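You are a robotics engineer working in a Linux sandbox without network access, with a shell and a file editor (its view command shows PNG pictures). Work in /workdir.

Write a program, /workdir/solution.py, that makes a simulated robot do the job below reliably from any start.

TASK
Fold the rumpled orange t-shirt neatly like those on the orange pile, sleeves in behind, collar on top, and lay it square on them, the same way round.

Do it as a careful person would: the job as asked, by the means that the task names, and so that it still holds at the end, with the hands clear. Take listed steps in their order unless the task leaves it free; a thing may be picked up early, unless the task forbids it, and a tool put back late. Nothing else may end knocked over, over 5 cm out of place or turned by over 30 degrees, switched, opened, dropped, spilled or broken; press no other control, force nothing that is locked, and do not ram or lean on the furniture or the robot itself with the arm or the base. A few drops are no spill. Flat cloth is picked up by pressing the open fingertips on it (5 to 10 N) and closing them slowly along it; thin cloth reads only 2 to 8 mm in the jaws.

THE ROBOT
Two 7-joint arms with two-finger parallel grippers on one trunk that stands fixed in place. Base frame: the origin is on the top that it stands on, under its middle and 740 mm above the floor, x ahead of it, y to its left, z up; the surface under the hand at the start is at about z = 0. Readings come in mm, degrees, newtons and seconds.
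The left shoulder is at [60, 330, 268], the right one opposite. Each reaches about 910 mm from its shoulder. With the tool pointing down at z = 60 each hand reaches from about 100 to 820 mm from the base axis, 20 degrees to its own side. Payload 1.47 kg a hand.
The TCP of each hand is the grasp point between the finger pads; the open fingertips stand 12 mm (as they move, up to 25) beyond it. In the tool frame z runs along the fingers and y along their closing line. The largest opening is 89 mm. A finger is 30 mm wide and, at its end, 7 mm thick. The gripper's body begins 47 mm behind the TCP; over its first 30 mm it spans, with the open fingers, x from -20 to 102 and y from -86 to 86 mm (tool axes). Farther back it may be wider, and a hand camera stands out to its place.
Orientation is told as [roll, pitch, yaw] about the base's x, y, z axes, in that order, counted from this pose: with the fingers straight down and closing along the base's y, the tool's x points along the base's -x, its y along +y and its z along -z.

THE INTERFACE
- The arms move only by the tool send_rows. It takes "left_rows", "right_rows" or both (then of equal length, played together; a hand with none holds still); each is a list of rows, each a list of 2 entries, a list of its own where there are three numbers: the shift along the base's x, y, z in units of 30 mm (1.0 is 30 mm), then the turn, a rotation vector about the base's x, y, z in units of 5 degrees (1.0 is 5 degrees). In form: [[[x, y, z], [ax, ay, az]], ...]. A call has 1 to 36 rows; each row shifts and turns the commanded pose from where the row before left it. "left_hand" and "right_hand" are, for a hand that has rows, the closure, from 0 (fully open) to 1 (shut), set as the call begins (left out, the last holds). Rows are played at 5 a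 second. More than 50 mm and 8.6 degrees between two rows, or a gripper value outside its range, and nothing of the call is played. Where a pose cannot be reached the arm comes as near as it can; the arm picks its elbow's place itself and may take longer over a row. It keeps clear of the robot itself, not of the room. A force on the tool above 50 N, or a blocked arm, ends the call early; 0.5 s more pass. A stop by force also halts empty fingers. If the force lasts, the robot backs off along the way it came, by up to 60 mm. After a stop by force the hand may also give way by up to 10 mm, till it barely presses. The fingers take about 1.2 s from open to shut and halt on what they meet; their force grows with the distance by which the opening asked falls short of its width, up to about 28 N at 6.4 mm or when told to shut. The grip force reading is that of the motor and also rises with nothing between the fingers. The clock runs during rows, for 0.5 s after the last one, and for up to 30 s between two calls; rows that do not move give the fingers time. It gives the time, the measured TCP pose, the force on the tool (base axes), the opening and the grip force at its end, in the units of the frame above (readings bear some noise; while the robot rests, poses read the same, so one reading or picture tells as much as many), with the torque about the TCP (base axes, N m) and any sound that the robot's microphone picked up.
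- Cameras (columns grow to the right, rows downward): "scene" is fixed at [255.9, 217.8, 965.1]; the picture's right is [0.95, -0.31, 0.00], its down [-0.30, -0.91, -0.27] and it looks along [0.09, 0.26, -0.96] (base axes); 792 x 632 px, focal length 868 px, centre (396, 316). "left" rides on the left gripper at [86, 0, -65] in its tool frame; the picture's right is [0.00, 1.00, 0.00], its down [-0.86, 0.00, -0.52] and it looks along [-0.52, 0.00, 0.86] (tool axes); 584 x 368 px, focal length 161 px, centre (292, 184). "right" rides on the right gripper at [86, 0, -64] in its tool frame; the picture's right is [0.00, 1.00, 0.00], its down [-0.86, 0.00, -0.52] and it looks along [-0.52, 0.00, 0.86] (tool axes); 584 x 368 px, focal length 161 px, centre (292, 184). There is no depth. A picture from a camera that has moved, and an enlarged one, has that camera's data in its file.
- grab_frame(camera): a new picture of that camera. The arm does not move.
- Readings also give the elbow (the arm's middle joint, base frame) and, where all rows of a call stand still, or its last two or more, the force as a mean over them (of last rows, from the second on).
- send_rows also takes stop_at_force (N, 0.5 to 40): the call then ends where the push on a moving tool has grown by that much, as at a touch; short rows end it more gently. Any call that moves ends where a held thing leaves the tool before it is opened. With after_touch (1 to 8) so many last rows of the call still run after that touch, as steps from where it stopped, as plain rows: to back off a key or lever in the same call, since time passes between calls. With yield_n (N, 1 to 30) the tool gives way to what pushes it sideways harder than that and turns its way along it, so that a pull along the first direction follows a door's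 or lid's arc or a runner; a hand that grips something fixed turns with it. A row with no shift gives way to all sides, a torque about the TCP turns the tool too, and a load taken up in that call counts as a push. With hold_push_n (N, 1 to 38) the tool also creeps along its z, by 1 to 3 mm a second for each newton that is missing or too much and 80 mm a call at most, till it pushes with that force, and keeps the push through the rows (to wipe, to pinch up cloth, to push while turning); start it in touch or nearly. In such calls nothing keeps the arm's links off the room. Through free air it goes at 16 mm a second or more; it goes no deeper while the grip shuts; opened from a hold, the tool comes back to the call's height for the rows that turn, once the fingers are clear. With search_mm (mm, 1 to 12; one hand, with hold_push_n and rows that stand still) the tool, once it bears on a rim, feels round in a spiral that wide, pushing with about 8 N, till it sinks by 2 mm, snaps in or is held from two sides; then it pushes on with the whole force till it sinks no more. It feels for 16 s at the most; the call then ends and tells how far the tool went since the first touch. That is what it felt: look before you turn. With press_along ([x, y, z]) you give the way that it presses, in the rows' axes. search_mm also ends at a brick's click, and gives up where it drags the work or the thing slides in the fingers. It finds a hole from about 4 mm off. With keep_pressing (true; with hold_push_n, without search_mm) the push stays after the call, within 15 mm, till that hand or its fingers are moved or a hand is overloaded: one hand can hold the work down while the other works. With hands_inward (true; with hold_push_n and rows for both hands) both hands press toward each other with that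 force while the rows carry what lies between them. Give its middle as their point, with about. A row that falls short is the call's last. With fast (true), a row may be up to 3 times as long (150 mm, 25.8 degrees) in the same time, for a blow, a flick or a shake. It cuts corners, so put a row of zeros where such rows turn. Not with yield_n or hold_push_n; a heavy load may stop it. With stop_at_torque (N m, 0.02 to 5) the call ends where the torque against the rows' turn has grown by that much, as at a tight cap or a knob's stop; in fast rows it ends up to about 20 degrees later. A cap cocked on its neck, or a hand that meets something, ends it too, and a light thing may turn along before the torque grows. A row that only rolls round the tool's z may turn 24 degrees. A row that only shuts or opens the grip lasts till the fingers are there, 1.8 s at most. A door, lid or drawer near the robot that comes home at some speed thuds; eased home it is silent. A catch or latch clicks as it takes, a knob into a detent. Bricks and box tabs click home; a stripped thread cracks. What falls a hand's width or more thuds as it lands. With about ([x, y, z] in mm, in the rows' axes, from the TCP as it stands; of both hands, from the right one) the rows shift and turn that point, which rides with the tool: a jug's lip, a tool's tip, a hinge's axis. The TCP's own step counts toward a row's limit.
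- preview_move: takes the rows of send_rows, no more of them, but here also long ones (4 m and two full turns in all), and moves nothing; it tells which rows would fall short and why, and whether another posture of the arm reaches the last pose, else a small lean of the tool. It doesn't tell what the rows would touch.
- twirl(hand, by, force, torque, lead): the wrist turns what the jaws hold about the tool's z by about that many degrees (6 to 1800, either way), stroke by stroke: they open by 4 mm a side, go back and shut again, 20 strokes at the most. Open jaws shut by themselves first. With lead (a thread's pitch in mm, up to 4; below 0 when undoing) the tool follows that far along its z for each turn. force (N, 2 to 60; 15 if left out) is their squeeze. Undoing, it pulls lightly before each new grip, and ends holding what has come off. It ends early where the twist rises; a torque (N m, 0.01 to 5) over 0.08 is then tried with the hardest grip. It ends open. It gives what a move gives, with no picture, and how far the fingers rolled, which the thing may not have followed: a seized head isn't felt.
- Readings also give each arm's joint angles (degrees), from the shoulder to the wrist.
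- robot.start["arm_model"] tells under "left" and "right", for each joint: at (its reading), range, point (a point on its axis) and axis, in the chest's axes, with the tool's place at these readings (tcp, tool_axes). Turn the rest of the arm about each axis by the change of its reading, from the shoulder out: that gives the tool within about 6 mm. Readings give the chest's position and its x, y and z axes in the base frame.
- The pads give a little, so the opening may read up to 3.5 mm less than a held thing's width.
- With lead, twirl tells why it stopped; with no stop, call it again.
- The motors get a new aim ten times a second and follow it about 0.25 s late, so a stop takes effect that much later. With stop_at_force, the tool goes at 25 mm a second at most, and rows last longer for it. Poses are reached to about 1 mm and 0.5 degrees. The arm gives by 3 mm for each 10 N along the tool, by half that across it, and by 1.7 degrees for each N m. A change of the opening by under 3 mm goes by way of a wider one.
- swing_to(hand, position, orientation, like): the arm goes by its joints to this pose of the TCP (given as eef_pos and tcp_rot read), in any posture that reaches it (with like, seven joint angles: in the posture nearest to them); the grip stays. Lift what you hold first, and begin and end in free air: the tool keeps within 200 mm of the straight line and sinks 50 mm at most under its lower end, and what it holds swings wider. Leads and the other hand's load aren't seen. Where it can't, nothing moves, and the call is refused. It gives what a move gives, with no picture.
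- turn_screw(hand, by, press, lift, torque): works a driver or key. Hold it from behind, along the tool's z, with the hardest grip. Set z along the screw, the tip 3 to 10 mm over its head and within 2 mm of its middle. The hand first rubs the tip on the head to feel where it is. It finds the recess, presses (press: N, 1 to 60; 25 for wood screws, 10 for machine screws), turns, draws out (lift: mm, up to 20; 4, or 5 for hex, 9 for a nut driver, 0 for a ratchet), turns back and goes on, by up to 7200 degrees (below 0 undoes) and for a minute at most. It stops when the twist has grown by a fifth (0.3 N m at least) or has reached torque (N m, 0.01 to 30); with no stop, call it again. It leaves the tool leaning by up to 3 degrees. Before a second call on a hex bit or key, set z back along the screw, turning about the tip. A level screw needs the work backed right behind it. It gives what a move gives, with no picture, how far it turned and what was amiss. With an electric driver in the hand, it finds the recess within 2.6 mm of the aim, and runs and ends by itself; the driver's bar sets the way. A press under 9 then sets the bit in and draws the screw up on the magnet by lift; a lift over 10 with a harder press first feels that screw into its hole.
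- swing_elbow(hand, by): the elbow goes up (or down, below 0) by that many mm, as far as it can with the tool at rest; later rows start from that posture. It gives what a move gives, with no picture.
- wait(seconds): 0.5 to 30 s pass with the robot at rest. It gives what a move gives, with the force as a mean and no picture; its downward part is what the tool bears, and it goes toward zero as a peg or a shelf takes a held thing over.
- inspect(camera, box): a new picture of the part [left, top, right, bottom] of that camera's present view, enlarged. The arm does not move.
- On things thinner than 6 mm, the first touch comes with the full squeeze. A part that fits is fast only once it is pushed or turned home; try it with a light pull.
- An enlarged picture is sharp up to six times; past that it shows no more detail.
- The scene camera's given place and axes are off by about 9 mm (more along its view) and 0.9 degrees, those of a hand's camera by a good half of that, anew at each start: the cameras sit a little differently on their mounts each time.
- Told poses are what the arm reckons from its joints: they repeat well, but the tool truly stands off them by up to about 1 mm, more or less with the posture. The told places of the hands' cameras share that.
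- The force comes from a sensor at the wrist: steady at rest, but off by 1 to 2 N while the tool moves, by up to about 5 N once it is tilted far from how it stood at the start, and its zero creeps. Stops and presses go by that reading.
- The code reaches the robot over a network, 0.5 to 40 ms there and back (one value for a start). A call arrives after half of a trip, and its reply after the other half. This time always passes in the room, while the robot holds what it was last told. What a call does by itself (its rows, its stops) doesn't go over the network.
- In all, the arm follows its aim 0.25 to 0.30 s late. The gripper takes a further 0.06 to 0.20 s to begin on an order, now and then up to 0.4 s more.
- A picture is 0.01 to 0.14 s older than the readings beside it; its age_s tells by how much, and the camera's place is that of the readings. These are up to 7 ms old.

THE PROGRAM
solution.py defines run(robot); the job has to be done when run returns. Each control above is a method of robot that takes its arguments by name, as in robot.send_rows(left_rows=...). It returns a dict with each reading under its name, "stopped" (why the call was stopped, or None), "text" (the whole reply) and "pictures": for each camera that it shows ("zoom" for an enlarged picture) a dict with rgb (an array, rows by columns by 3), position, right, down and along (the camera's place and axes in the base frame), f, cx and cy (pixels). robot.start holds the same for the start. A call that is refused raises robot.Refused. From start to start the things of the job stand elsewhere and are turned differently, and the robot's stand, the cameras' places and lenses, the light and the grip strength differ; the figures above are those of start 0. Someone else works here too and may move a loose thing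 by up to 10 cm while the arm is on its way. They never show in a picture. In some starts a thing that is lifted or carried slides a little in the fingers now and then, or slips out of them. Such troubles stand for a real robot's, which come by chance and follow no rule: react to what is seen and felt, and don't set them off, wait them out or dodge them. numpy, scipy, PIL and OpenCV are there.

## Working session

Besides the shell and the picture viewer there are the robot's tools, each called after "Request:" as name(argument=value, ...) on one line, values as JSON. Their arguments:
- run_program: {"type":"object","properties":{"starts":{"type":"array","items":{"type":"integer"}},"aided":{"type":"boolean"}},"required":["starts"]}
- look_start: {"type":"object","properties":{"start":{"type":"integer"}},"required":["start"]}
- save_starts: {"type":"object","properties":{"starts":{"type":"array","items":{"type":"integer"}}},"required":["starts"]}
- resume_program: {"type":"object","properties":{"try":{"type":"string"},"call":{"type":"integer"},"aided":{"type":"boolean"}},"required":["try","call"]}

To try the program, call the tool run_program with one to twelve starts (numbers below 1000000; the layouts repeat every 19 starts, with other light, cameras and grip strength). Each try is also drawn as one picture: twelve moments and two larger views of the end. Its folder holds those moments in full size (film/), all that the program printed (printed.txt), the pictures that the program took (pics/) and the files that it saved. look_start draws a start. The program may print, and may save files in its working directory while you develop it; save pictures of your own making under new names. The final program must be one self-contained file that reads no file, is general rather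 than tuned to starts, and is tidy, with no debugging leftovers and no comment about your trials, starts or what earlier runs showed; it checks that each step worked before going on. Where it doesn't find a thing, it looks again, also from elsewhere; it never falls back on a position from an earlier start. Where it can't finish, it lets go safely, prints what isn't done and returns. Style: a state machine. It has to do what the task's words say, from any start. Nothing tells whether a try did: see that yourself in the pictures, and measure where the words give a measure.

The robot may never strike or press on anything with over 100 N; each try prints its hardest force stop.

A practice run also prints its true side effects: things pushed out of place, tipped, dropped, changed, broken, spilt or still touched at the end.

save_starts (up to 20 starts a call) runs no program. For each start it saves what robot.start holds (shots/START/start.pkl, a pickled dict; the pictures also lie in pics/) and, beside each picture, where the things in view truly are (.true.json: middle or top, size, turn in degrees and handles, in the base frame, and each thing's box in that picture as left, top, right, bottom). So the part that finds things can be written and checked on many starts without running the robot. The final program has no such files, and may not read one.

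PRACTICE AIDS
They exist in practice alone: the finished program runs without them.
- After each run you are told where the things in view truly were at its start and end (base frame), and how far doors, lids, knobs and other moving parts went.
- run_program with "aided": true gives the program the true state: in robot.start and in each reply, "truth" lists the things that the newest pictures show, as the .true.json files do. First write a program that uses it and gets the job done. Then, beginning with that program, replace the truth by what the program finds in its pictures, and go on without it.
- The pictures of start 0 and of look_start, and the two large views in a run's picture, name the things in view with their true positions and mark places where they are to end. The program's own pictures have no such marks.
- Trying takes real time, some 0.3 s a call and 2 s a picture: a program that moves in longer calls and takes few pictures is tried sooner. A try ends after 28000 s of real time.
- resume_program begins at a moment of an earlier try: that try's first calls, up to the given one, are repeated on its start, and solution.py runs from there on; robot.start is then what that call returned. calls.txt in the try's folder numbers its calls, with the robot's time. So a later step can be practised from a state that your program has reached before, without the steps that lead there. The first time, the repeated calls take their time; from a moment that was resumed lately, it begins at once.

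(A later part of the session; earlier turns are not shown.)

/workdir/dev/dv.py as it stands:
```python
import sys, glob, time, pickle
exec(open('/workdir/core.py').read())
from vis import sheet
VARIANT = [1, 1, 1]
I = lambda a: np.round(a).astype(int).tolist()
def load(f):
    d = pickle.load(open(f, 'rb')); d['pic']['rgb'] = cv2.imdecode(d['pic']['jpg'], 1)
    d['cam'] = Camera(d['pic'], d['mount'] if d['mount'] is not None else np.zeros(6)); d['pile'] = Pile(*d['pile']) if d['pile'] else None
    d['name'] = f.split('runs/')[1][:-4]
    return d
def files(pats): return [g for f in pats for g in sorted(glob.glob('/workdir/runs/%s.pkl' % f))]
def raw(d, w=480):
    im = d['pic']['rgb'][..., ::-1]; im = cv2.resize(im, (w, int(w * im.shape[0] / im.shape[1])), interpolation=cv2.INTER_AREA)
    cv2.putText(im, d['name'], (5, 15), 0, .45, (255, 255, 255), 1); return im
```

```bash
cd /workdir; sed -n 208,228p src/c_job.py; cat src/b_arms.py; cat dev/wrap.py; cat dev/snap.py
```

```text
    def follow_pile(self, hand):
        """Note where the pile is now; tells whether its print was seen."""
        pile, score = match_print(self.pile, self.pile_view(hand, self.pile.top, 240), 120, 30)
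        if score > .8 and (dist(pile.centre, self.pile.centre) > 6 or abs(pile.angle - self.pile.angle) > 3):
            self.pile = pile
        return score > .8

    def find_shirt(self, camera):
        view = View(camera, 3)
        shadow = pile_shadow(self.pile, view, 14)
        found = outlines(morph(view.cloth & ~shadow, cv2.MORPH_OPEN, 7), 2500)
        if not found:
            return None, view
        hidden = shadow | ~view.seen
        hidden[:, int(self.table_edge + 6 - MAP_ORIGIN[0]):] = True
        return Shirt(view, found[0], hidden), view

    def look(self):
        """Clear the view and find the shirt: at the folding place, else anywhere on the table."""
        self.withdraw()


# ------------------------------------------------------------------ the arms

SHOULDER = {'left': vec(60, 330, 268), 'right': vec(60, -330, 268)}
FULL_OPENING = 89.
EMPTY = 1.                   # jaws that read less hold nothing
STILL = [[0, 0, 0], [0, 0, 0]]

Aim = namedtuple('Aim', 'tip heading tilt roll', defaults=(0., 0.))
Aim.__doc__ = """Where the fingertips go. The jaws close across the heading; tilt swings the fingers
along it and is changed as reach demands; roll swings them to its left."""


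class Setback(Exception):
    """A step did not work out, and the job has to be taken up again from a fresh look."""


class Hopeless(Exception):
    """The job cannot be finished."""


def azimuth(hand, point):
    return bearing(np.asarray(point)[:2] - SHOULDER[hand][:2])


def span(hand, point):
    return dist(np.asarray(point)[:2], SHOULDER[hand][:2])


def tool_axes(heading, tilt, roll):
    angles = np.stack(np.broadcast_arrays(heading, roll, np.negative(tilt)), -1)
    return Rotation.from_euler('ZXY', angles, degrees=True).as_matrix() * (1, -1, -1)


def tip_offset(axes):
    """From the TCP to the lowest edge of the nearly shut fingertips."""
    return 23 * axes[..., 2] - 12 * axes[..., 0] * np.clip(6 * axes[..., 2:, 0], -1, 1)


def tool_pose(hand, aim):
    """TCP and axes for an aim, tilted so that the arm neither stretches out nor backs its elbow into the wall."""
    tilts = aim.tilt + np.arange(-70., 71.)
    axes = tool_axes(aim.heading, tilts, aim.roll)
    tcps, fingers = aim.tip - tip_offset(axes), axes[..., 2]
    flange = tcps - 247 * fingers - SHOULDER[hand]
    aside = flange - fingers * (flange * fingers).sum(1, keepdims=True)
    wrist = flange - 76 * aside / np.linalg.norm(aside, axis=1, keepdims=True)
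    reach = np.linalg.norm(wrist, axis=1)
    upper_arm = np.degrees(np.arctan2(np.hypot(wrist[:, 0], wrist[:, 1]), wrist[:, 2])
                           - np.arccos(np.clip((298 ** 2 + reach ** 2 - 351 ** 2) / (2 * 298 * reach), -1, 1)))
    backmost = np.interp(azimuth(hand, aim.tip), (30, 55), (-22, -33)) if hand == 'right' else -22
    cost = (abs(tilts - aim.tilt) + 3 * np.maximum(0, reach - 606) + 10 * np.maximum(0, backmost - upper_arm)
            + np.maximum(0, 190 - reach))
    best = int(np.argmin(cost))
    return tcps[best], axes[best]


def blend(a, b, share):
    return Aim(*(p + share * (q - p) for p, q in zip(a, b)))


class Linkage:
    """One arm's joints, to foresee where its elbow drifts as it follows rows with the least joint motion."""

    def __init__(self, model, chest, outward):
        self.outward = outward
        self.zero, self.axes = np.array(model['at']), np.array(model['axis'])
        self.points = np.vstack([model['point'], model['tcp']]) + chest

    def posed(self, angles):
        axes, points = self.axes.copy(), self.points.copy()
        for joint, angle in enumerate(angles - self.zero):
            turn = Rotation.from_rotvec(axes[joint] * angle, degrees=True).as_matrix()
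            axes[joint:] = axes[joint:] @ turn.T
            points[joint:] = points[joint] + (points[joint:] - points[joint]) @ turn.T
        return axes, points

    def step(self, angles, row):
        axes, points = self.posed(angles)
        jacobian = np.vstack([np.cross(axes, points[7] - points[:7]).T / 1000, axes.T])
        return np.degrees(np.linalg.pinv(jacobian, .01) @ vec(*np.multiply(row[0], .03), *np.radians(row[1]) * 5))

    def safe_rows(self, angles, rows):
        """How many of the rows can be played before the elbow nears the wall or hangs far to one side."""
        angles = np.array(angles, float)
        for count, row in enumerate(rows):
            angles += self.step(angles + self.step(angles, row) / 2, row)
            shoulder, elbow, wrist = self.posed(angles)[1][[1, 3, 5]]
            aside = (elbow - shoulder)[:2] @ unit(bearing(wrist - shoulder) + self.outward)
            if not -80 < aside < 150 or abs(aside) > 25 and elbow[0] < -65:
                return count
        return len(rows)


class Arms:
    """Both arms, with their grippers and cameras."""

    def __init__(self, robot):
        self.robot, self.readings = robot, dict(robot.start)
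        self.shut = set()
        self.mount = {hand: np.zeros(6) for hand in HANDS}
        self.first = {hand: (robot.start['pictures'][hand], *self.pose(hand)) for hand in HANDS}
        self.linkage = {hand: Linkage(robot.start['arm_model'][hand], robot.start['chest position'], outward)
                        for hand, outward in zip(HANDS, (90, -90))}

    def pose(self, hand):
        turn = Rotation.from_euler('xyz', self.readings[hand + '_tcp_rot'], degrees=True).as_matrix()
        return vec(*self.readings[hand + '_eef_pos']), turn * (-1, 1, -1)

    def aim(self, hand):
        tcp, axes = self.pose(hand)
        heading, roll, pitch = Rotation.from_matrix(axes * (1, -1, -1)).as_euler('ZXY', degrees=True)
        return Aim(tcp + tip_offset(axes), wrap(heading, azimuth(hand, tcp)), -pitch, roll)

    def tip(self, hand):
        return self.aim(hand).tip

    def shifted(self, hand, *offsets):
        """Aims at these offsets from where the hand is now."""
        aim = self.aim(hand)
        return [aim._replace(tip=aim.tip + offset) for offset in offsets]

    def holds(self, hand):
        return hand in self.shut and self.readings[hand + '_gripper_width'] > EMPTY

    def check_holds(self):
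        for hand in sorted(self.shut):
            if not self.holds(hand):
                raise Setback(f'the cloth slipped from the {hand} hand')

    def send(self, rows, openings=None, **options):
        """Play rows, as many calls as it takes; gives why they stopped early, if they did."""
        for hand, opening in (openings or {}).items():
            options[hand + '_hand'] = 1 - opening / FULL_OPENING
            (self.shut.discard if opening else self.shut.add)(hand)
        done, total = 0, len(next(iter(rows.values())))
        while done < total:
            count = min(36, total - done)
            if 'hold_push_n' not in options:
                count = min(self.clear_elbow(hand, r[done:done + count]) for hand, r in rows.items())
            reply = self.robot.send_rows(**{hand + '_rows': r[done:done + count] for hand, r in rows.items()},
                                         **options)
            self.readings.update(reply)
            if reply['stopped']:
                return reply['stopped']
            done += count
        return None

    def clear_elbow(self, hand, rows):
        """Swing the elbow up if the rows would soon take it astray; gives how many may then be played."""
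        count = self.linkage[hand].safe_rows(self.readings[hand + '_joint angles'], rows)
        if count < min(len(rows), 4) and rows[0] != STILL:
            self.readings.update(self.robot.swing_elbow(hand=hand, by=120))
            count = self.linkage[hand].safe_rows(self.readings[hand + '_joint angles'], rows)
        return max(count, min(len(rows), 2))

    def rows_for(self, ways, pace):
        aims = {hand: self.aim(hand) for hand in ways}
        poses = {hand: self.pose(hand) for hand in ways}
        rows = {hand: [] for hand in ways}
        for leg in zip(*ways.values()):
            goals = dict(zip(ways, leg))
            count = max(math.ceil(max(dist(goals[hand].tip, aims[hand].tip) / pace,
                                      dist(goals[hand][1:], aims[hand][1:]) / 8, 1)) for hand in ways)
            for share in np.arange(1, count + 1) / count:
                reached = {hand: tool_pose(hand, blend(aims[hand], goals[hand], share)) for hand in ways}
                steps = {hand: (reached[hand][0] - poses[hand][0],
                                Rotation.from_matrix(reached[hand][1] @ poses[hand][1].T).as_rotvec(degrees=True))
                         for hand in ways}
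                parts = max(math.ceil(max(np.linalg.norm(shift) / 49, np.linalg.norm(turn) / 8.5, 1))
                            for shift, turn in steps.values())
                for hand, (shift, turn) in steps.items():
                    rows[hand] += [[(shift / parts / 30).tolist(), (turn / parts / 5).tolist()]] * parts
                poses = reached
            aims = goals
        return rows

    def move(self, pace=42, rest=0, openings=None, **ways):
        """Take each hand through its list of aims, pace mm to a row, and check that it all went well."""
        rows = {hand: r + [STILL] * rest for hand, r in self.rows_for(ways, pace).items()}
        stopped = self.send(rows, openings)
        self.check_holds()
        for hand, way in ways.items():
            if dist(self.tip(hand), way[-1].tip) > 15:
                raise Setback(f'the {hand} hand fell short: {stopped}')

    def open(self, hands, opening):
        self.send({hand: [STILL] for hand in hands}, dict.fromkeys(hands, opening))

    def pinch(self, opening=38, **spots):
        """Press the open fingertips on the cloth at each aim, and close them along it."""
        ways = {}
        for hand, spot in spots.items():
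            fingers = tool_pose(hand, spot)[1][:, 2]
            ways[hand] = [spot._replace(tip=spot.tip + offset) for offset in (30 * UP - 70 * fingers, 40 * UP, 9 * UP)]
        self.move(openings=dict.fromkeys(spots, opening), **ways)
        self.send({hand: [STILL] * 5 for hand in spots}, hold_push_n=6)
        self.send({hand: [STILL] for hand in spots}, dict.fromkeys(spots, 0), hold_push_n=6)
        for hand in spots:
            if not self.holds(hand):
                raise Setback(f'the {hand} hand caught no cloth')

    def stretch(self, most, slack):
        """Draw the hands apart until the cloth is taut; gives their distance, less the slack."""
        along = self.tip('left') - self.tip('right')
        along /= np.linalg.norm(along)
        ways = {'left': self.shifted('left', along * most / 2), 'right': self.shifted('right', -along * most / 2)}
        self.send(self.rows_for(ways, 4), stop_at_force=1.6)
        self.check_holds()
        return dist(self.tip('left'), self.tip('right')) - slack

    def release(self, away, hands=HANDS, opening=24):
        """Let go of cloth that lies on something, and back off without lifting it."""
        self.open(hands, opening)
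        self.move(pace=30, **{hand: self.shifted(hand, at(8 * away, 12), at(22 * away, 80)) for hand in hands})

    def picture(self, hand, points=None):
        """A picture by that hand's camera, enlarged to the points if any are given."""
        if points is None:
            return Camera(self.robot.grab_frame(camera=hand)['pictures'][hand], self.mount[hand])
        first, first_tcp, first_axes = self.first[hand]
        tcp, axes = self.pose(hand)
        pixels = Camera(first).project(first_tcp + (np.asarray(points) - tcp) @ axes @ first_axes.T)
        size = vec(*first['rgb'].shape[1::-1])
        low = np.clip(pixels.min(0), 0, size - 40)
        box = [*low, *np.clip(pixels.max(0), low + 40, size)]
        reply = self.robot.inspect(camera=hand, box=[int(edge) for edge in box])
        return Camera(reply['pictures']['zoom'], self.mount[hand])


# ======================================================= development wrapper
import os, pickle, time, builtins, traceback
_log = open('log.txt', 'a', buffering=1)
def print(*a): builtins.print(*a, file=_log)
START = int(os.getcwd().rsplit('start', 1)[1].split('_')[0])
I = lambda a: np.round(a).astype(int).tolist()
class Spy:
    def __init__(s, robot):
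        s.r, s.start, s.Refused, s.k, s.t0, s.job, s.state = robot, robot.start, robot.Refused, CALL0, time.time(), None, ''
    def send_rows(s, **kw):
        rep = s.r.send_rows(**kw); s.k += 1
        line = '#%d %.0fr %.1fs' % (s.k, time.time() - s.t0, rep['clock'])
        for h in HANDS:
            if h + '_rows' in kw:
                line += ' | %s %s F%s w%.1f ex%d' % (h[0].upper(), I(rep[h + '_eef_pos']), rep[h + '_contact_force'], rep[h + '_gripper_width'], rep[h + '_elbow'][0])
        print(line, ' '.join(k for k in kw if k in ('hold_push_n', 'stop_at_force')))
        for t in rep['text'].split('\n'):
            if ': [' not in t and not any(k in t for k in ('clock', 'gripper_width', 'finger_force', 'truth', 'so far', 'as much as was asked')): print('     !', t[:200])
        s.tell(rep)
        return rep
    def swing_elbow(s, **kw):
        b = s.job.arms.readings[kw['hand'] + '_elbow']; rep = s.r.swing_elbow(**kw); s.k += 1
        print('#%d %.0fr %.1fs swing %s' % (s.k, time.time() - s.t0, rep['clock'], kw['hand']), I(b), I(rep[kw['hand'] + '_elbow']), rep['stopped'] or '')
        return rep
    def tell(s, rep):
        for t in rep.get('truth') or []:
            if t['name'] == 'orange t-shirt' and VERBOSE: print('     truth', I(t['own_corners']), 'neck', I(t['neck']), t['lies_open'])
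    def keep(s, rep, cam, key):
        s.k += 1
        pic = dict(rep['pictures'][key]); pic['jpg'] = cv2.imencode('.jpg', pic.pop('rgb'), [1, 96])[1]
        j = s.job
        name = '%03d_%s_%s' % (s.k, s.state, cam)
        print('#%d picture %s' % (s.k, name))
        pickle.dump({'pic': pic, 'truth': rep.get('truth'), 'mount': j.arms.mount.get(cam), 'pile': tuple(j.pile) if j.pile else None, 'edge': j.table_edge, 'axis': j.axis}, open(name + '.pkl', 'wb'))
        return rep
    def grab_frame(s, camera): return s.keep(s.r.grab_frame(camera=camera), camera, camera)
    def inspect(s, camera, box): return s.keep(s.r.inspect(camera=camera, box=box), camera, 'zoom')
def save_job(job, name):
    d = {k: v for k, v in job.__dict__.items() if k not in ('arms', 'catalogue', 'shirt', 'clearance', 'pile') and not callable(v)}
    d['pile'] = tuple(job.pile) if job.pile else None
    d['grip'] = None
    pickle.dump((d, job.arms.mount, job.arms.first, job.arms.robot.start['arm_model']), open(name, 'wb'))
def traced(name):
    f = getattr(Job, name)
    def g(self):
        spy = self.arms.robot; spy.state = name
        print('== %s (after call %d)' % (name, spy.k))
        if name in ('turn_over', 'fold_far_side'): print('   grip', I(np.array(self.grip)), round(bearing(self.grip[1] - self.grip[0])))
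        if name in ('shake_out', 'spread'): print('   grip', I(self.grip.tip), round(self.grip.heading))
        if STOP_AT(name, self): print('stopping'); self.look(); return None
        try:
            return f(self)
        finally:
            if name == 'survey': print('   pile', np.round(self.pile.centre, 1), np.round(self.pile[1:5], 1), 'edge', self.table_edge, {h: np.round(m, 2).tolist() for h, m in self.arms.mount.items()})
            if name == 'assess' and self.shirt: print('   area', self.shirt.area, 'ink', len(self.shirt.ink), 'fit %.3f' % self.shirt.fit, self.shirt.pose and np.round(self.shirt.pose.values, 2).tolist())
            save_job(self, 'job.pk')
    g.__name__ = name
    setattr(Job, name, g)
for _n in ('survey', 'assess', 'take_from_pile', 'shake_out', 'spread', 'turn_over', 'fold_far_side', 'fold_in_half', 'lift_by_crease', 'lay_on_pile', 'lay_again', 'check', 'recover'):
    if hasattr(Job, _n): traced(_n)
_strip = Strip.__init__
def _s(self, shirt, guess):
    _strip(self, shirt, guess)
    print('   strip angle %.1f wav %.1f collar %.1f miss %.1f' % (self.angle, self.waviness, self.collar, self.collar_miss), 'ends', I(self.ends(15)), 'widths', [round(self.width(f, f + 70)) for f in range(50, 420, 70)])
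Strip.__init__ = _s
CALL0, VERBOSE, RESUME = 0, False, None
VARIANT = [START & 1, START >> 1 & 1, START >> 2 & 1]
STOP_AT = lambda name, job: False
def run(robot):
    try:
        spy = Spy(robot)
        if RESUME:
            d, mount, first, model = pickle.load(open('/workdir/runs/%s/job.pk' % RESUME[0], 'rb'))
            spy.start = {**robot.start, 'arm_model': model, 'pictures': {h: first[h][0] for h in HANDS}}
        job = spy.job = Job(spy)
        if RESUME:
            job.__dict__.update(d); job.pile = Pile(*d['pile']); job.arms.mount, job.arms.first = mount, first
            job.turns = job.placings = 0
            job.__dict__.update(RESUME[2] if len(RESUME) > 2 else {})
            job.survey = getattr(job, RESUME[1])
        job.run()
    except Exception:
        print(traceback.format_exc()); raise
AGAIN = 0
SIDE_VIEW = 0
_check = Job.check
def check(self):
    nxt = _check(self)
    if SIDE_VIEW:
        a, pile = self.arms, self.pile
        self.arms.robot.state = 'side'
        try:
            a.move(pace=48, left=[Aim(at(pile.centre + (60, 340), 250), 0, 25), Aim(at(pile.centre + (60, 340), 80), 0, 25, -25)])
            a.picture('left', [at(c, z) for c in footprint(pile, 30, 20) for z in (0, 120)])
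            a.move(pace=48, left=[Aim(at(pile.centre + (60, 340), 250), 0, 25)])
        except Setback as e: print('side view', e)
        self.withdraw()
    if nxt is None:
        print('   PASSED')
        if self.arms.readings['clock'] < AGAIN: return self.take_from_pile
    return nxt
Job.check = check

_carry = Job.carry
def carry(self, pace, *stations, rest=0):
    if not SNAP or pace > 25:
        _carry(self, pace, *stations, rest=rest)
        if SNAP: self.arms.robot.grab_frame(camera='scene'); self.arms.robot.grab_frame(camera='right')
        return
    for k, st in enumerate(stations):
        _carry(self, pace, st)
        if k in SNAP: self.arms.robot.grab_frame(camera='right')
    self.arms.robot.grab_frame(camera='left')
Job.carry = carry
SNAP = ()
```

```bash
cd /workdir; cat src/a_vision.py
```

```text
"""Fold a rumpled t-shirt like those on the pile and lay it square on them.

The shirt is shaken out and laid flat with its collar to the robot's right, both
sides are folded onto its back, and the strip is folded in half as it is laid on
the pile. Every step starts from a fresh look; what went wrong is spread again.
Lengths are in mm and angles in degrees, in the base frame.
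"""
import math
from collections import namedtuple

import cv2
import numpy as np
from scipy.optimize import least_squares, minimize
from scipy.spatial.transform import Rotation

HANDS = ('left', 'right')
UP = np.array([0., 0., 1.])


# ---------------------------------------------------------------- geometry

def vec(*values):
    return np.array(values, float)


def unit(angle):
    return vec(math.cos(math.radians(angle)), math.sin(math.radians(angle)))


def bearing(v):
    return math.degrees(math.atan2(v[1], v[0]))


def wrap(angle, about=0., period=360.):
    return (angle - about + period / 2) % period - period / 2 + about


def turning(angle):
    return np.column_stack([unit(angle), unit(angle + 90)])


def at(xy, z):
    return vec(xy[0], xy[1], z)


def dist(a, b):
    return float(np.linalg.norm(np.subtract(a, b)))


def densify(corners, spacing):
    """Evenly spaced points round a closed polygon."""
    sides = zip(corners, np.roll(corners, -1, axis=0))
    return np.vstack([np.linspace(a, b, max(1, round(dist(a, b) / spacing)), endpoint=False)
                      for a, b in sides])


def rectangle(centre, angle, length, width):
    corners = vec((1, 1), (-1, 1), (-1, -1), (1, -1)) * (length / 2, width / 2)
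    return centre + corners @ turning(angle).T


# ------------------------------------------------------ maps of the table top

MAP_ORIGIN = vec(0, -400)
MAP_SHAPE = (1320, 720)      # one pixel to the mm; rows run along y


def disc(diameter):
    return cv2.getStructuringElement(cv2.MORPH_ELLIPSE, (diameter, diameter))


def morph(mask, operation, diameter):
    return cv2.morphologyEx(mask.astype(np.uint8), operation, disc(diameter)) > 0


def draw(polygons, cell=1):
    mask = np.zeros((MAP_SHAPE[0] // cell, MAP_SHAPE[1] // cell), np.uint8)
    for polygon in polygons:
        if len(polygon) > 2:
            pixels = (polygon - MAP_ORIGIN - (cell - 1) / 2) / cell
            cv2.fillPoly(mask, [np.round(pixels * 16).astype(np.int32)], 1, shift=4)
    return mask.view(bool)


def sample(grid, points):
    pixels = np.round(points - MAP_ORIGIN).astype(int)
    return grid[np.clip(pixels[..., 1], 0, MAP_SHAPE[0] - 1), np.clip(pixels[..., 0], 0, MAP_SHAPE[1] - 1)]


def points_of(mask):
    return np.argwhere(mask)[:, ::-1] + MAP_ORIGIN


def outlines(mask, least_area):
    """Outer outlines of the mask's blobs, the largest first."""
    found = cv2.findContours(mask.astype(np.uint8), cv2.RETR_EXTERNAL, cv2.CHAIN_APPROX_NONE)[0]
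    found = sorted((c for c in found if cv2.contourArea(c) >= least_area), key=cv2.contourArea, reverse=True)
    return [c[:, 0] + MAP_ORIGIN for c in found]


def depth_in(mask):
    """Distance to the mask's edge: positive inside, negative outside."""
    inner, outer = (cv2.distanceTransform(m.astype(np.uint8), cv2.DIST_L2, 5) for m in (mask, ~mask))
    return np.where(mask, inner - .5, .5 - outer)


class Camera:
    """A picture and where it was taken; mount corrects the told place and axes."""

    def __init__(self, picture, mount=np.zeros(6)):
        axes = np.column_stack([picture['right'], picture['down'], picture['along']])
        self.picture = picture
        self.position = picture['position'] + axes @ mount[:3]
        self.axes = axes @ Rotation.from_rotvec(mount[3:], degrees=True).as_matrix()
        self.lens = vec((picture['f'], 0, picture['cx'] - .5), (0, picture['f'], picture['cy'] - .5), (0, 0, 1))

    def project(self, points):
        rays = (np.asarray(points, float) - self.position) @ self.axes @ self.lens.T
        return rays[..., :2] / np.maximum(rays[..., 2:], 1.)

    def onto(self, points, z):
        """Where the sight lines through the points meet the level z."""
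        rays = np.asarray(points, float) - self.position
        return (self.position + rays * (z - self.position[2]) / rays[..., 2:])[..., :2]

    def plan(self, z):
        """The picture redrawn as a map of the level z."""
        plane = np.column_stack([(1, 0, 0), (0, 1, 0), at(MAP_ORIGIN, z) - self.position])
        return cv2.warpPerspective(self.picture['rgb'], self.lens @ self.axes.T @ plane, MAP_SHAPE[::-1],
                                   flags=cv2.INTER_LINEAR | cv2.WARP_INVERSE_MAP)


class View:
    """What a camera shows of one level, sorted by colour."""

    def __init__(self, camera, z):
        self.camera, self.z = camera, z
        r, g, b = cv2.split(cv2.GaussianBlur(camera.plan(z), (0, 0), 1).astype(np.float32))
        hue = (g - b) / np.maximum(r - b, 1)
        self.seen = morph(r + g + b > 0, cv2.MORPH_ERODE, 9)
        self.table = (g > 1.05 * r) & (g > 1.05 * b) & (g > 35)
        self.orange = morph((r - g > .22 * r) & (r - b > .45 * r) & (hue > .24) & (hue < .56) & (r > 40),
                            cv2.MORPH_OPEN, 5)
        self.cloth = draw(outlines(morph(self.orange, cv2.MORPH_CLOSE, 5), 300))
        self.paleness = b / np.maximum(r, 1)
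        self.ink = morph(self.cloth, cv2.MORPH_ERODE, 9) & (self.paleness > .5) & (r > g) & (r > 110)

    def clutter(self):
        """Whatever is neither table nor orange cloth."""
        return morph(self.seen & ~self.table & ~self.cloth, cv2.MORPH_OPEN, 21)


# ------------------------------------------------------------------ the pile

Pile = namedtuple('Pile', 'centre angle length width top ink')
Pile.__doc__ = 'angle points from the collar to the fold; ink is the print, in the axes of the pile.'


def edge_bearing(outline, guess):
    """Bearing of a rectangle's sides, from the parts of its outline that run straight."""
    chords = np.roll(outline, -60, axis=0) - outline
    bearings = wrap(np.degrees(np.arctan2(chords[:, 1], chords[:, 0])), guess, 90)
    return float(np.median(bearings[abs(bearings - guess) < 12])) if (abs(bearings - guess) < 12).any() else guess


def find_pile(view):
    """The most rectangular orange thing that shows a whole print."""
    best, best_fill = None, .85
    for outline in outlines(view.cloth, 25000):
        blob = draw([outline])
        ink, body = points_of(view.ink & blob), points_of(blob)
        if len(ink) < 600:
            continue
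        angle = bearing(np.linalg.eigh(np.cov(ink.T))[1][:, 0])
        if (ink.mean(0) - body.mean(0)) @ unit(angle) < 0:
            angle += 180
        angle = wrap(edge_bearing(outline, angle))
        low, high = np.percentile(body @ turning(angle), [3, 97], axis=0)
        length, width = (high - low) / .94
        fill = len(body) / (length * width)
        if fill > best_fill and 160 < width < 300 and 180 < length < 330:
            centre = turning(angle) @ vec((low[0] + high[0]) / 2, ink.mean(0) @ unit(angle + 90))
            best = Pile(centre, angle, length, width, view.z, (ink - centre) @ turning(angle))
            best_fill = fill
    return best


def footprint(pile, end_margin=0., side_margin=0.):
    return rectangle(pile.centre, pile.angle, pile.length + 2 * end_margin, pile.width + 2 * side_margin)


def print_of(pile):
    return pile.centre + pile.ink @ turning(pile.angle).T


def print_middle(view, pile):
    """The weighted middle of the pile's print, to a fraction of a mm."""
    near = morph(draw([cv2.convexHull(np.float32(print_of(pile)))[:, 0]]), cv2.MORPH_DILATE, 17)
    near &= morph(view.cloth, cv2.MORPH_ERODE, 9)
    weights = np.clip((view.paleness[near] - np.median(view.paleness[near]) - .08) / .4, 0, 1)
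    return at(weights @ points_of(near) / weights.sum(), view.z)


def pile_shadow(pile, view, margin):
    """The part of the view's map that the pile hides."""
    box = [at(corner, z) for corner in footprint(pile, margin, margin) for z in (0, pile.top)]
    return draw([cv2.convexHull(view.camera.onto(box, view.z).astype(np.float32))[:, 0]])


def match_print(pile, view, reach, turn):
    """Where the view shows the pile's print: the pile as it would then lie, and how well that fits."""
    picture = cv2.GaussianBlur(view.ink.astype(np.float32), (0, 0), 2.5)
    half = int(np.abs(pile.ink).max()) + 30
    picture = cv2.copyMakeBorder(picture, *[half + reach] * 4, cv2.BORDER_CONSTANT)
    x, y = np.round(pile.centre - MAP_ORIGIN).astype(int)
    window = picture[y:y + 2 * (half + reach) + 1, x:x + 2 * (half + reach) + 1]
    best = (pile, 0.)
    for angle in pile.angle + np.arange(-turn, turn + 1, 1.5):
        pattern = np.zeros((2 * half + 1, 2 * half + 1), np.float32)
        columns, rows = np.round(pile.ink @ turning(angle).T + half).astype(int).T
        pattern[rows, columns] = 1
        scores = cv2.matchTemplate(window, cv2.GaussianBlur(pattern, (0, 0), 2.5), cv2.TM_CCORR_NORMED)
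        _, score, _, place = cv2.minMaxLoc(scores)
        if score > best[1]:
            best = (pile._replace(centre=vec(x, y) + MAP_ORIGIN + place - reach, angle=angle), score)
    return best


def calibrate(sightings):
    """The camera's mount and the height of a mark, from sightings (camera, mark) made from all sides."""
    def errors(unknown):
        misses = [Camera(camera.picture, unknown[:6]).project(unknown[6:]) - camera.project(mark)
                  for camera, mark in sightings]
        scales = [[dist(camera.position, mark) / camera.picture['f']] for camera, mark in sightings]
        return np.concatenate([(np.array(misses) * scales).ravel() / .6, unknown[:3] / 3, unknown[3:6] / .35])
    solution = least_squares(errors, vec(*np.zeros(6), *sightings[0][1]), loss='soft_l1', f_scale=2).x
    return solution[:6], float(solution[8])


# ------------------------------------------------------------------ the shirt
# The flat shirt has its own axes: u across from the middle, v from the collar to the hem.

HALF_WIDTH, LENGTH = 177., 486.
NECK, SHOULDER_SEAM = vec(58, 0), vec(150, 38)
SLEEVE_TIP, HEM_CORNER = vec(268, 112), vec(HALF_WIDTH, LENGTH)
HALF_OUTLINE = vec((20, 19), (38, 14), (50, 7), NECK, (72, 8), SHOULDER_SEAM, SLEEVE_TIP, (215, 204),
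                   (HALF_WIDTH, 194), HEM_CORNER)
OUTLINE = densify(np.vstack([HALF_OUTLINE, HALF_OUTLINE[::-1] * (-1, 1)]), 5)
MIDDLE = vec(0, 225)
CHEST = vec(0, 150)
CELL = 3


class Pose:
    """A shirt lying with one straight fold at most: x, y, angle, fold angle, fold distance, two shrinkages."""
    STEP = vec(12, 12, 5, 8, 15, .04, .04)

    def __init__(self, values):
        self.values = np.asarray(values, float)
        self.angle, self.normal, self.fold = self.values[2], unit(self.values[3]), self.values[4]

    def beyond(self, points):
        return (points - MIDDLE) @ self.normal - self.fold

    def place(self, points):
        folded = points - MIDDLE - 2 * np.maximum(self.beyond(points), 0)[..., None] * self.normal
        return self.values[:2] + (folded * (1 - self.values[5:])) @ turning(self.angle).T

    def layers(self):
        placed, over = self.place(OUTLINE), self.beyond(OUTLINE) > 0
        return placed[~over], placed[over]

    def covered(self, point):
        """Whether another part of the shirt lies on or under this point."""
        beyond = self.beyond(point)
        other = self.layers()[0 if beyond > 0 else 1].astype(np.float32)
        return abs(beyond) > 55 and len(other) > 2 and cv2.pointPolygonTest(other, self.place(point), True) > -12


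def radial_profile(points, centre):
    offsets = points - centre
    bins = (np.degrees(np.arctan2(offsets[:, 1], offsets[:, 0])) // 6).astype(int) % 60
    profile = np.zeros(60)
    np.maximum.at(profile, bins, np.hypot(*offsets.T))
    return profile


def fold_catalogue():
    """Folded shapes with their centroids and radial profiles, to start the fit from."""
    folds = [(angle, fold) for angle in range(0, 360, 12) for fold in range(0, 260, 35)]
    entries = []
    for angle, fold in folds:
        layers = Pose((360, 260, 0, angle, fold, 0, 0)).layers()
        if len(layers[1]) > 15 or not entries or fold == 245 and angle == 0:
            centroid = np.argwhere(draw(layers, CELL)).mean(0)[::-1] * CELL + MAP_ORIGIN
            entries.append((angle, fold, vec(360, 260) - centroid, radial_profile(np.vstack(layers), centroid)))
    return entries


class Shirt:
    """The loose shirt as one view shows it."""

    def __init__(self, view, outline, hidden):
        self.outline, self.mask = outline, draw([outline])
        self.ink = points_of(view.ink & self.mask)
        self.centre = points_of(self.mask).mean(0)
        self.area = int(self.mask.sum())
        self.depth = depth_in(self.mask)
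        self.hidden = morph(hidden, cv2.MORPH_DILATE, 9)
        self.pose, self.fit = None, 0.

    def recognise(self, catalogue):
        """Fit the folded pattern to the outline; fit is their overlap, from 0 to 1."""
        def coarse(mask):
            return cv2.resize(mask.astype(np.float32), None, fx=1 / CELL, fy=1 / CELL, interpolation=cv2.INTER_AREA)
        inside = coarse(morph(self.mask, cv2.MORPH_DILATE, 3))
        outside = (1 - inside) * (1 - coarse(self.hidden))
        total = inside.sum()

        def misfit(values):
            mask = draw(Pose(values).layers(), CELL).view(np.uint8)
            count = cv2.countNonZero(mask)
            overlap = cv2.mean(inside, mask)[0] * count / (total + cv2.mean(outside, mask)[0] * count)
            return 1 - overlap + .8 * (values[5:] ** 2).sum() + 8 * (np.minimum(values[5:], 0) ** 2).sum()

        def refine(values, evaluations):
            simplex = values + np.vstack([np.zeros(7), np.diag(Pose.STEP)])
            found = minimize(misfit, values, method='Nelder-Mead',
                             options={'initial_simplex': simplex, 'maxfev': evaluations})
            return found.fun, found.x

        seen = radial_profile(self.outline, self.centre)
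        turned = np.array([np.roll(seen, -k) for k in range(60)]) / seen.mean()
        guesses = []
        for angle, fold, offset, profile in catalogue:
            gaps = np.abs(turned - profile / profile.mean()).mean(1)
            dips = np.flatnonzero((gaps <= np.roll(gaps, 1)) & (gaps <= np.roll(gaps, -1)))
            for k in dips[np.argsort(gaps[dips])[:2]]:
                values = vec(*(self.centre + turning(6 * k) @ offset), 6 * k, angle, fold, .03, .03)
                guesses.append((misfit(values), values))
        for keep, evaluations in ((24, 70), (7, 200), (2, 350)):
            guesses = [refine(values, evaluations) for _, values in sorted(guesses, key=lambda g: g[0])[:keep]]
        cost, values = min(guesses, key=lambda g: g[0])
        self.pose, self.fit = Pose(values), 1 - cost

    def snap(self, points, pivot, reach=40, turn=15):
        """Shift and turn the points onto the outline: gives that move, and the mean miss that is left."""
        shifts = np.mgrid[-reach:reach + 1:2, -reach:reach + 1:2].reshape(2, -1).T
        best = (np.inf,)
        for angle in np.arange(-turn, turn + 1, 2.5):
            tried = pivot + (points - pivot) @ turning(angle).T + shifts[:, None]
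            misses = np.where(sample(self.hidden, tried), 3, np.minimum(abs(sample(self.depth, tried)), 12)).mean(1)
            costs = misses + np.hypot(*shifts.T) / 60 + abs(angle) / 40
            k = int(np.argmin(costs))
            if costs[k] < best[0]:
                best = (costs[k], angle, shifts[k], misses[k])
        _, angle, shift, miss = best
        return (lambda p: pivot + (p - pivot) @ turning(angle).T + shift), float(miss)

    def local(self, mark, radius):
        """A map from the pattern to the table that holds near the mark, and its mean miss."""
        near = OUTLINE[np.hypot(*(OUTLINE - mark).T) < radius]
        near = near[(self.pose.beyond(near) > 0) == (self.pose.beyond(mark) > 0)]
        move, miss = self.snap(self.pose.place(near), self.pose.place(mark))
        return (lambda p: move(self.pose.place(p))), miss

    def corner(self, guess, outward, reach=60):
        """The point of the outline near the guess that lies farthest in that direction."""
        gaps = np.hypot(*(self.outline - guess).T)
        near = self.outline[gaps < max(reach, gaps.min() + 15)]
        return near[np.argmax(near @ outward)]

    def within(self, point, depth):
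        """The nearest place that lies that deep inside the outline."""
        inner = points_of(self.depth >= min(depth, self.depth.max()))
        return inner[np.argmin(np.hypot(*(inner - point).T))]
```

```bash
cd /workdir; sed -n 308,322p src/c_job.py; ls runs | tail -20; cd dev; cat fin.py; cat tip.py; cat raw.py; cat sum.py; ls
```

```text
        if shirt.fit > .86:
            sides = sorted((1, -1), key=lambda side: shirt.pose.place(vec(side * 150, 150))[0])
            self.turns += 1
            if len(shirt.ink) > 1000 and shirt.fit > .92 and shirt.area > 132000 and self.turns <= MOST_TURNS + 2:
                self.grip = self.fold_line(sides[0])
                if self.grip:
                    return self.fold_far_side
            if self.turns <= MOST_TURNS:
                grips = (self.side_grip(side, across) for across in (142, 175, 210, 245) for side in sides)
                self.grip = next(filter(None, grips), None)
                if self.grip:
                    return self.turn_over
            corners = [corner for corner in map(self.hem_corner, sides)
                       if corner and sample(self.clearance, corner[0]) >= FINGER_ROOM]
            if corners:
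028_start2
028_start4
028_start5
028_start6
028_start9
029_start1
030_start1
031_start19
031_start22
031_start23
031_start24
031_start25
031_start26
031_start28
031_start30
031_start31
031_start34
031_start36
032_start24
033_start28
from dv import *
def pile_ortho(d, T, z, half=200, res=.6):
    ang = T['yaw'] - 90; c = vec(*T['centre'][:2])
    g = np.arange(-half, half, res); S, U = np.meshgrid(g, g, indexing='ij')
    P = c + S[..., None] * unit(ang) + U[..., None] * unit(ang + 90)
    uv = d['cam'].project(np.dstack([P, np.full(S.shape, z)])).astype('f4')
    im = cv2.remap(d['pic']['rgb'], uv[..., 0], uv[..., 1], cv2.INTER_CUBIC)[..., ::-1].copy()
    Q = lambda s, u: (int((u + half) / res), int((s + half) / res))
    cv2.rectangle(im, Q(-122, -107.5), Q(122, 107.5), (255, 255, 0), 1)
    loc = lambda p: ((vec(*p[:2]) - c) @ turning(ang))
    out = ''
    for t in d['truth'] or []:
        if t['name'] == 'orange t-shirt':
            for n, p in zip(('H', 'H', 'S', 'S', 'N'), t['own_corners'] + [t['neck']]):
                cv2.circle(im, Q(*loc(p)), 3, (255, 255, 255), -1); cv2.putText(im, n, Q(*loc(p)), 0, .6, (255, 255, 255), 2); out += ' %s%s' % (n, I([*loc(p), p[2]]))
            out += ' box ' + str(I([loc(p) for p in t['corners']])) + ' top %d' % t['top_z']
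    cv2.putText(im, d['name'], (5, 15), 0, .5, (255, 255, 255), 1)
    return im, out
def top_truth(f):
    for g in sorted(glob.glob(f.rsplit('/', 1)[0] + '/*.pkl'))[::-1] + sorted(glob.glob('/workdir/runs/02[56]_start%d/*survey_right.pkl' % (int(f.split('_start')[1].split('/')[0]) % 19))):
        tr = [t for t in pickle.load(open(g, 'rb'))['truth'] or [] if t['name'].startswith('folded') and t['centre'][2] > 30]
        if tr: return tr[0]
if __name__ == '__main__':
    ims = []
    for f in files(sys.argv[3:]):
        d = load(f); T = top_truth(f); p = d['pile']
        if T is None: T = {'yaw': p.angle + 91.3, 'centre': p.centre + (0, 4.5)}
        im, out = pile_ortho(d, T, 62, 185, float(sys.argv[2])); ims.append(im)
        print(d['name'], 'pile est', I((p.centre - T['centre'][:2]) @ turning(T['yaw'] - 90)), round(p.angle - T['yaw'] + 90, 1), round(p.top), out)
    sheet(ims, int(sys.argv[1]), '/workdir/pics/b.jpg')
from ov import *
ims=[]
S0,S1,T0,T1,res=[float(x) for x in sys.argv[2].split(',')]
for f in files(sys.argv[3:]):
    d=load(f); j,v=job_of(d)
    try: st=Strip(j.shirt,d['axis'])
    except Setback as e: print(f,e); continue
    S,T=np.meshgrid(np.arange(S0,S1,res),np.arange(T1,T0,-res))
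    P=st.table(np.dstack([S,T])); uv=d['cam'].project(np.dstack([P,np.full(S.shape,8)])).astype('f4')
    im=cv2.remap(d['pic']['rgb'],uv[...,0],uv[...,1],cv2.INTER_CUBIC)[...,::-1].copy()
    g=im[...,2].astype('f4'); m=np.median(g); im=np.clip((im.astype('f4')-im.reshape(-1,3).mean(0))*1.0+im.reshape(-1,3).mean(0)+((g-cv2.GaussianBlur(g,(0,0),12))*1.5)[...,None],0,255).astype('u1')
    Q=lambda s,t:(int((s-S0)/res),int((T1-t)/res))
    for s in range(0,500,50):
        for t in range(0,400,50): cv2.drawMarker(im,Q(s,t),(255,255,0),cv2.MARKER_CROSS,7,1)
    for t in d['truth'] or []:
        if t['name']=='orange t-shirt':
            for n,p in zip('HHSSN',t['own_corners']+[t['neck']]):
                cv2.circle(im,Q(*st.local(vec(*p[:2]))),3,(255,255,255),-1); cv2.putText(im,n+'%d'%p[2],Q(*st.local(vec(*p[:2]))),0,.5,(255,255,255),1)
    cv2.putText(im,d['name'][:16],(5,15),0,.5,(255,255,255),1); ims.append(im)
sheet(ims,int(sys.argv[1]),'/workdir/pics/b.jpg')
from dv import *
sheet([raw(load(f), int(sys.argv[2])) for f in files(sys.argv[3:])], int(sys.argv[1]), '/workdir/pics/b.jpg')
import sys, glob, re
for run in sys.argv[1:]:
  for d in sorted(glob.glob('/workdir/runs/%s_start*' % run), key=lambda s: int(s.split('start')[1])):
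    out = []; last = ''
    for l in open(d + '/log.txt'):
        l = l.rstrip()
        m = re.match(r'== (\w+) \(after call (\d+)', l)
        if m:
            if m[1] not in ('assess', 'survey'): out.append('%s@%s' % ({'shake_out': 'shk', 'spread': 'spr', 'turn_over': 'TO', 'fold_far_side': 'F1', 'fold_in_half': 'H', 'lift_by_crease': 'lift', 'lay_on_pile': 'J', 'recover': 'rec'}.get(m[1], m[1]), m[2]))
        elif re.match(r'#\d+ \d+r', l): last = ' '.join(l.split()[:3])
        elif l.startswith('#') or l.startswith('   pile') or l.startswith('   grip'): pass
        elif l.startswith('   area'):
            w = l.split(); out.append('(%dk i%s %s)' % (int(w[1]) / 1000, w[3], w[5][1:4]))
        else: out.append('\n      [' + l.strip()[:170] + ']')
    print(d.split('/')[-1], last, ' '.join(out))
chk.py
crop.py
dbg1.py
dv.py
e1.py
e10.py
e11.py
e12.py
e13.py
e14.py
e15.py
e16.py
e17.py
e2.py
e3.py
e4.py
e5.py
e6.py
e7.py
e8.py
e9.py
elbow_test.py
f1err.py
f2.py
fin.py
fit_test.py
fp.py
gap.py
geo.py
j1.py
kin.py
land.py
lib.py
m2.py
m3.py
m4.py
mg.py
mg2.py
mj.py
mj2.py
mk.sh
mkj.sh
mock.py
ov.py
ov2.py
ov3.py
pile_test.py
raw.py
sh.py
show.py
snap.py
sum.py
t3mock.py
tip.py
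tp.py
vis.py
wrap.py
```

```bash
cd /workdir/dev; python3 fin.py 3 .6 '03[0-3]*/*check_right'
```

```text
030_start1/143_check_right pile est [-1, -5] -1.9 49  H[-63, 2, 54] H[-90, 74, 55] S[-11, -24, 68] S[36, 80, 51] N[-91, -3, 52] box [[149, -69], [128, 123], [-82, 118], [-86, -84]] top 84
031_start26/244_check_right pile est [2, -5] -1.2 48  H[-87, -18, 57] H[-109, 37, 52] S[-24, -71, 82] S[-13, 53, 51] N[-120, -7, 50] box [[119, -96], [108, 75], [-97, 89], [-125, -99]] top 90
032_start24/118_check_right pile est [1, -3] -1.5 48  H[-110, -43, 56] H[-111, 60, 52] S[-39, -57, 76] S[1, 49, 51] N[-120, -24, 52] box [[123, -92], [107, 85], [-99, 105], [-102, -107]] top 94
033_start28/129_check_right pile est [-1, -6] -0.8 51  H[-102, -54, 57] H[-96, 84, 52] S[-31, -75, 75] S[8, 35, 51] N[-116, -12, 54] box [[100, 92], [-114, 87], [-102, -103], [117, -104]] top 87
```

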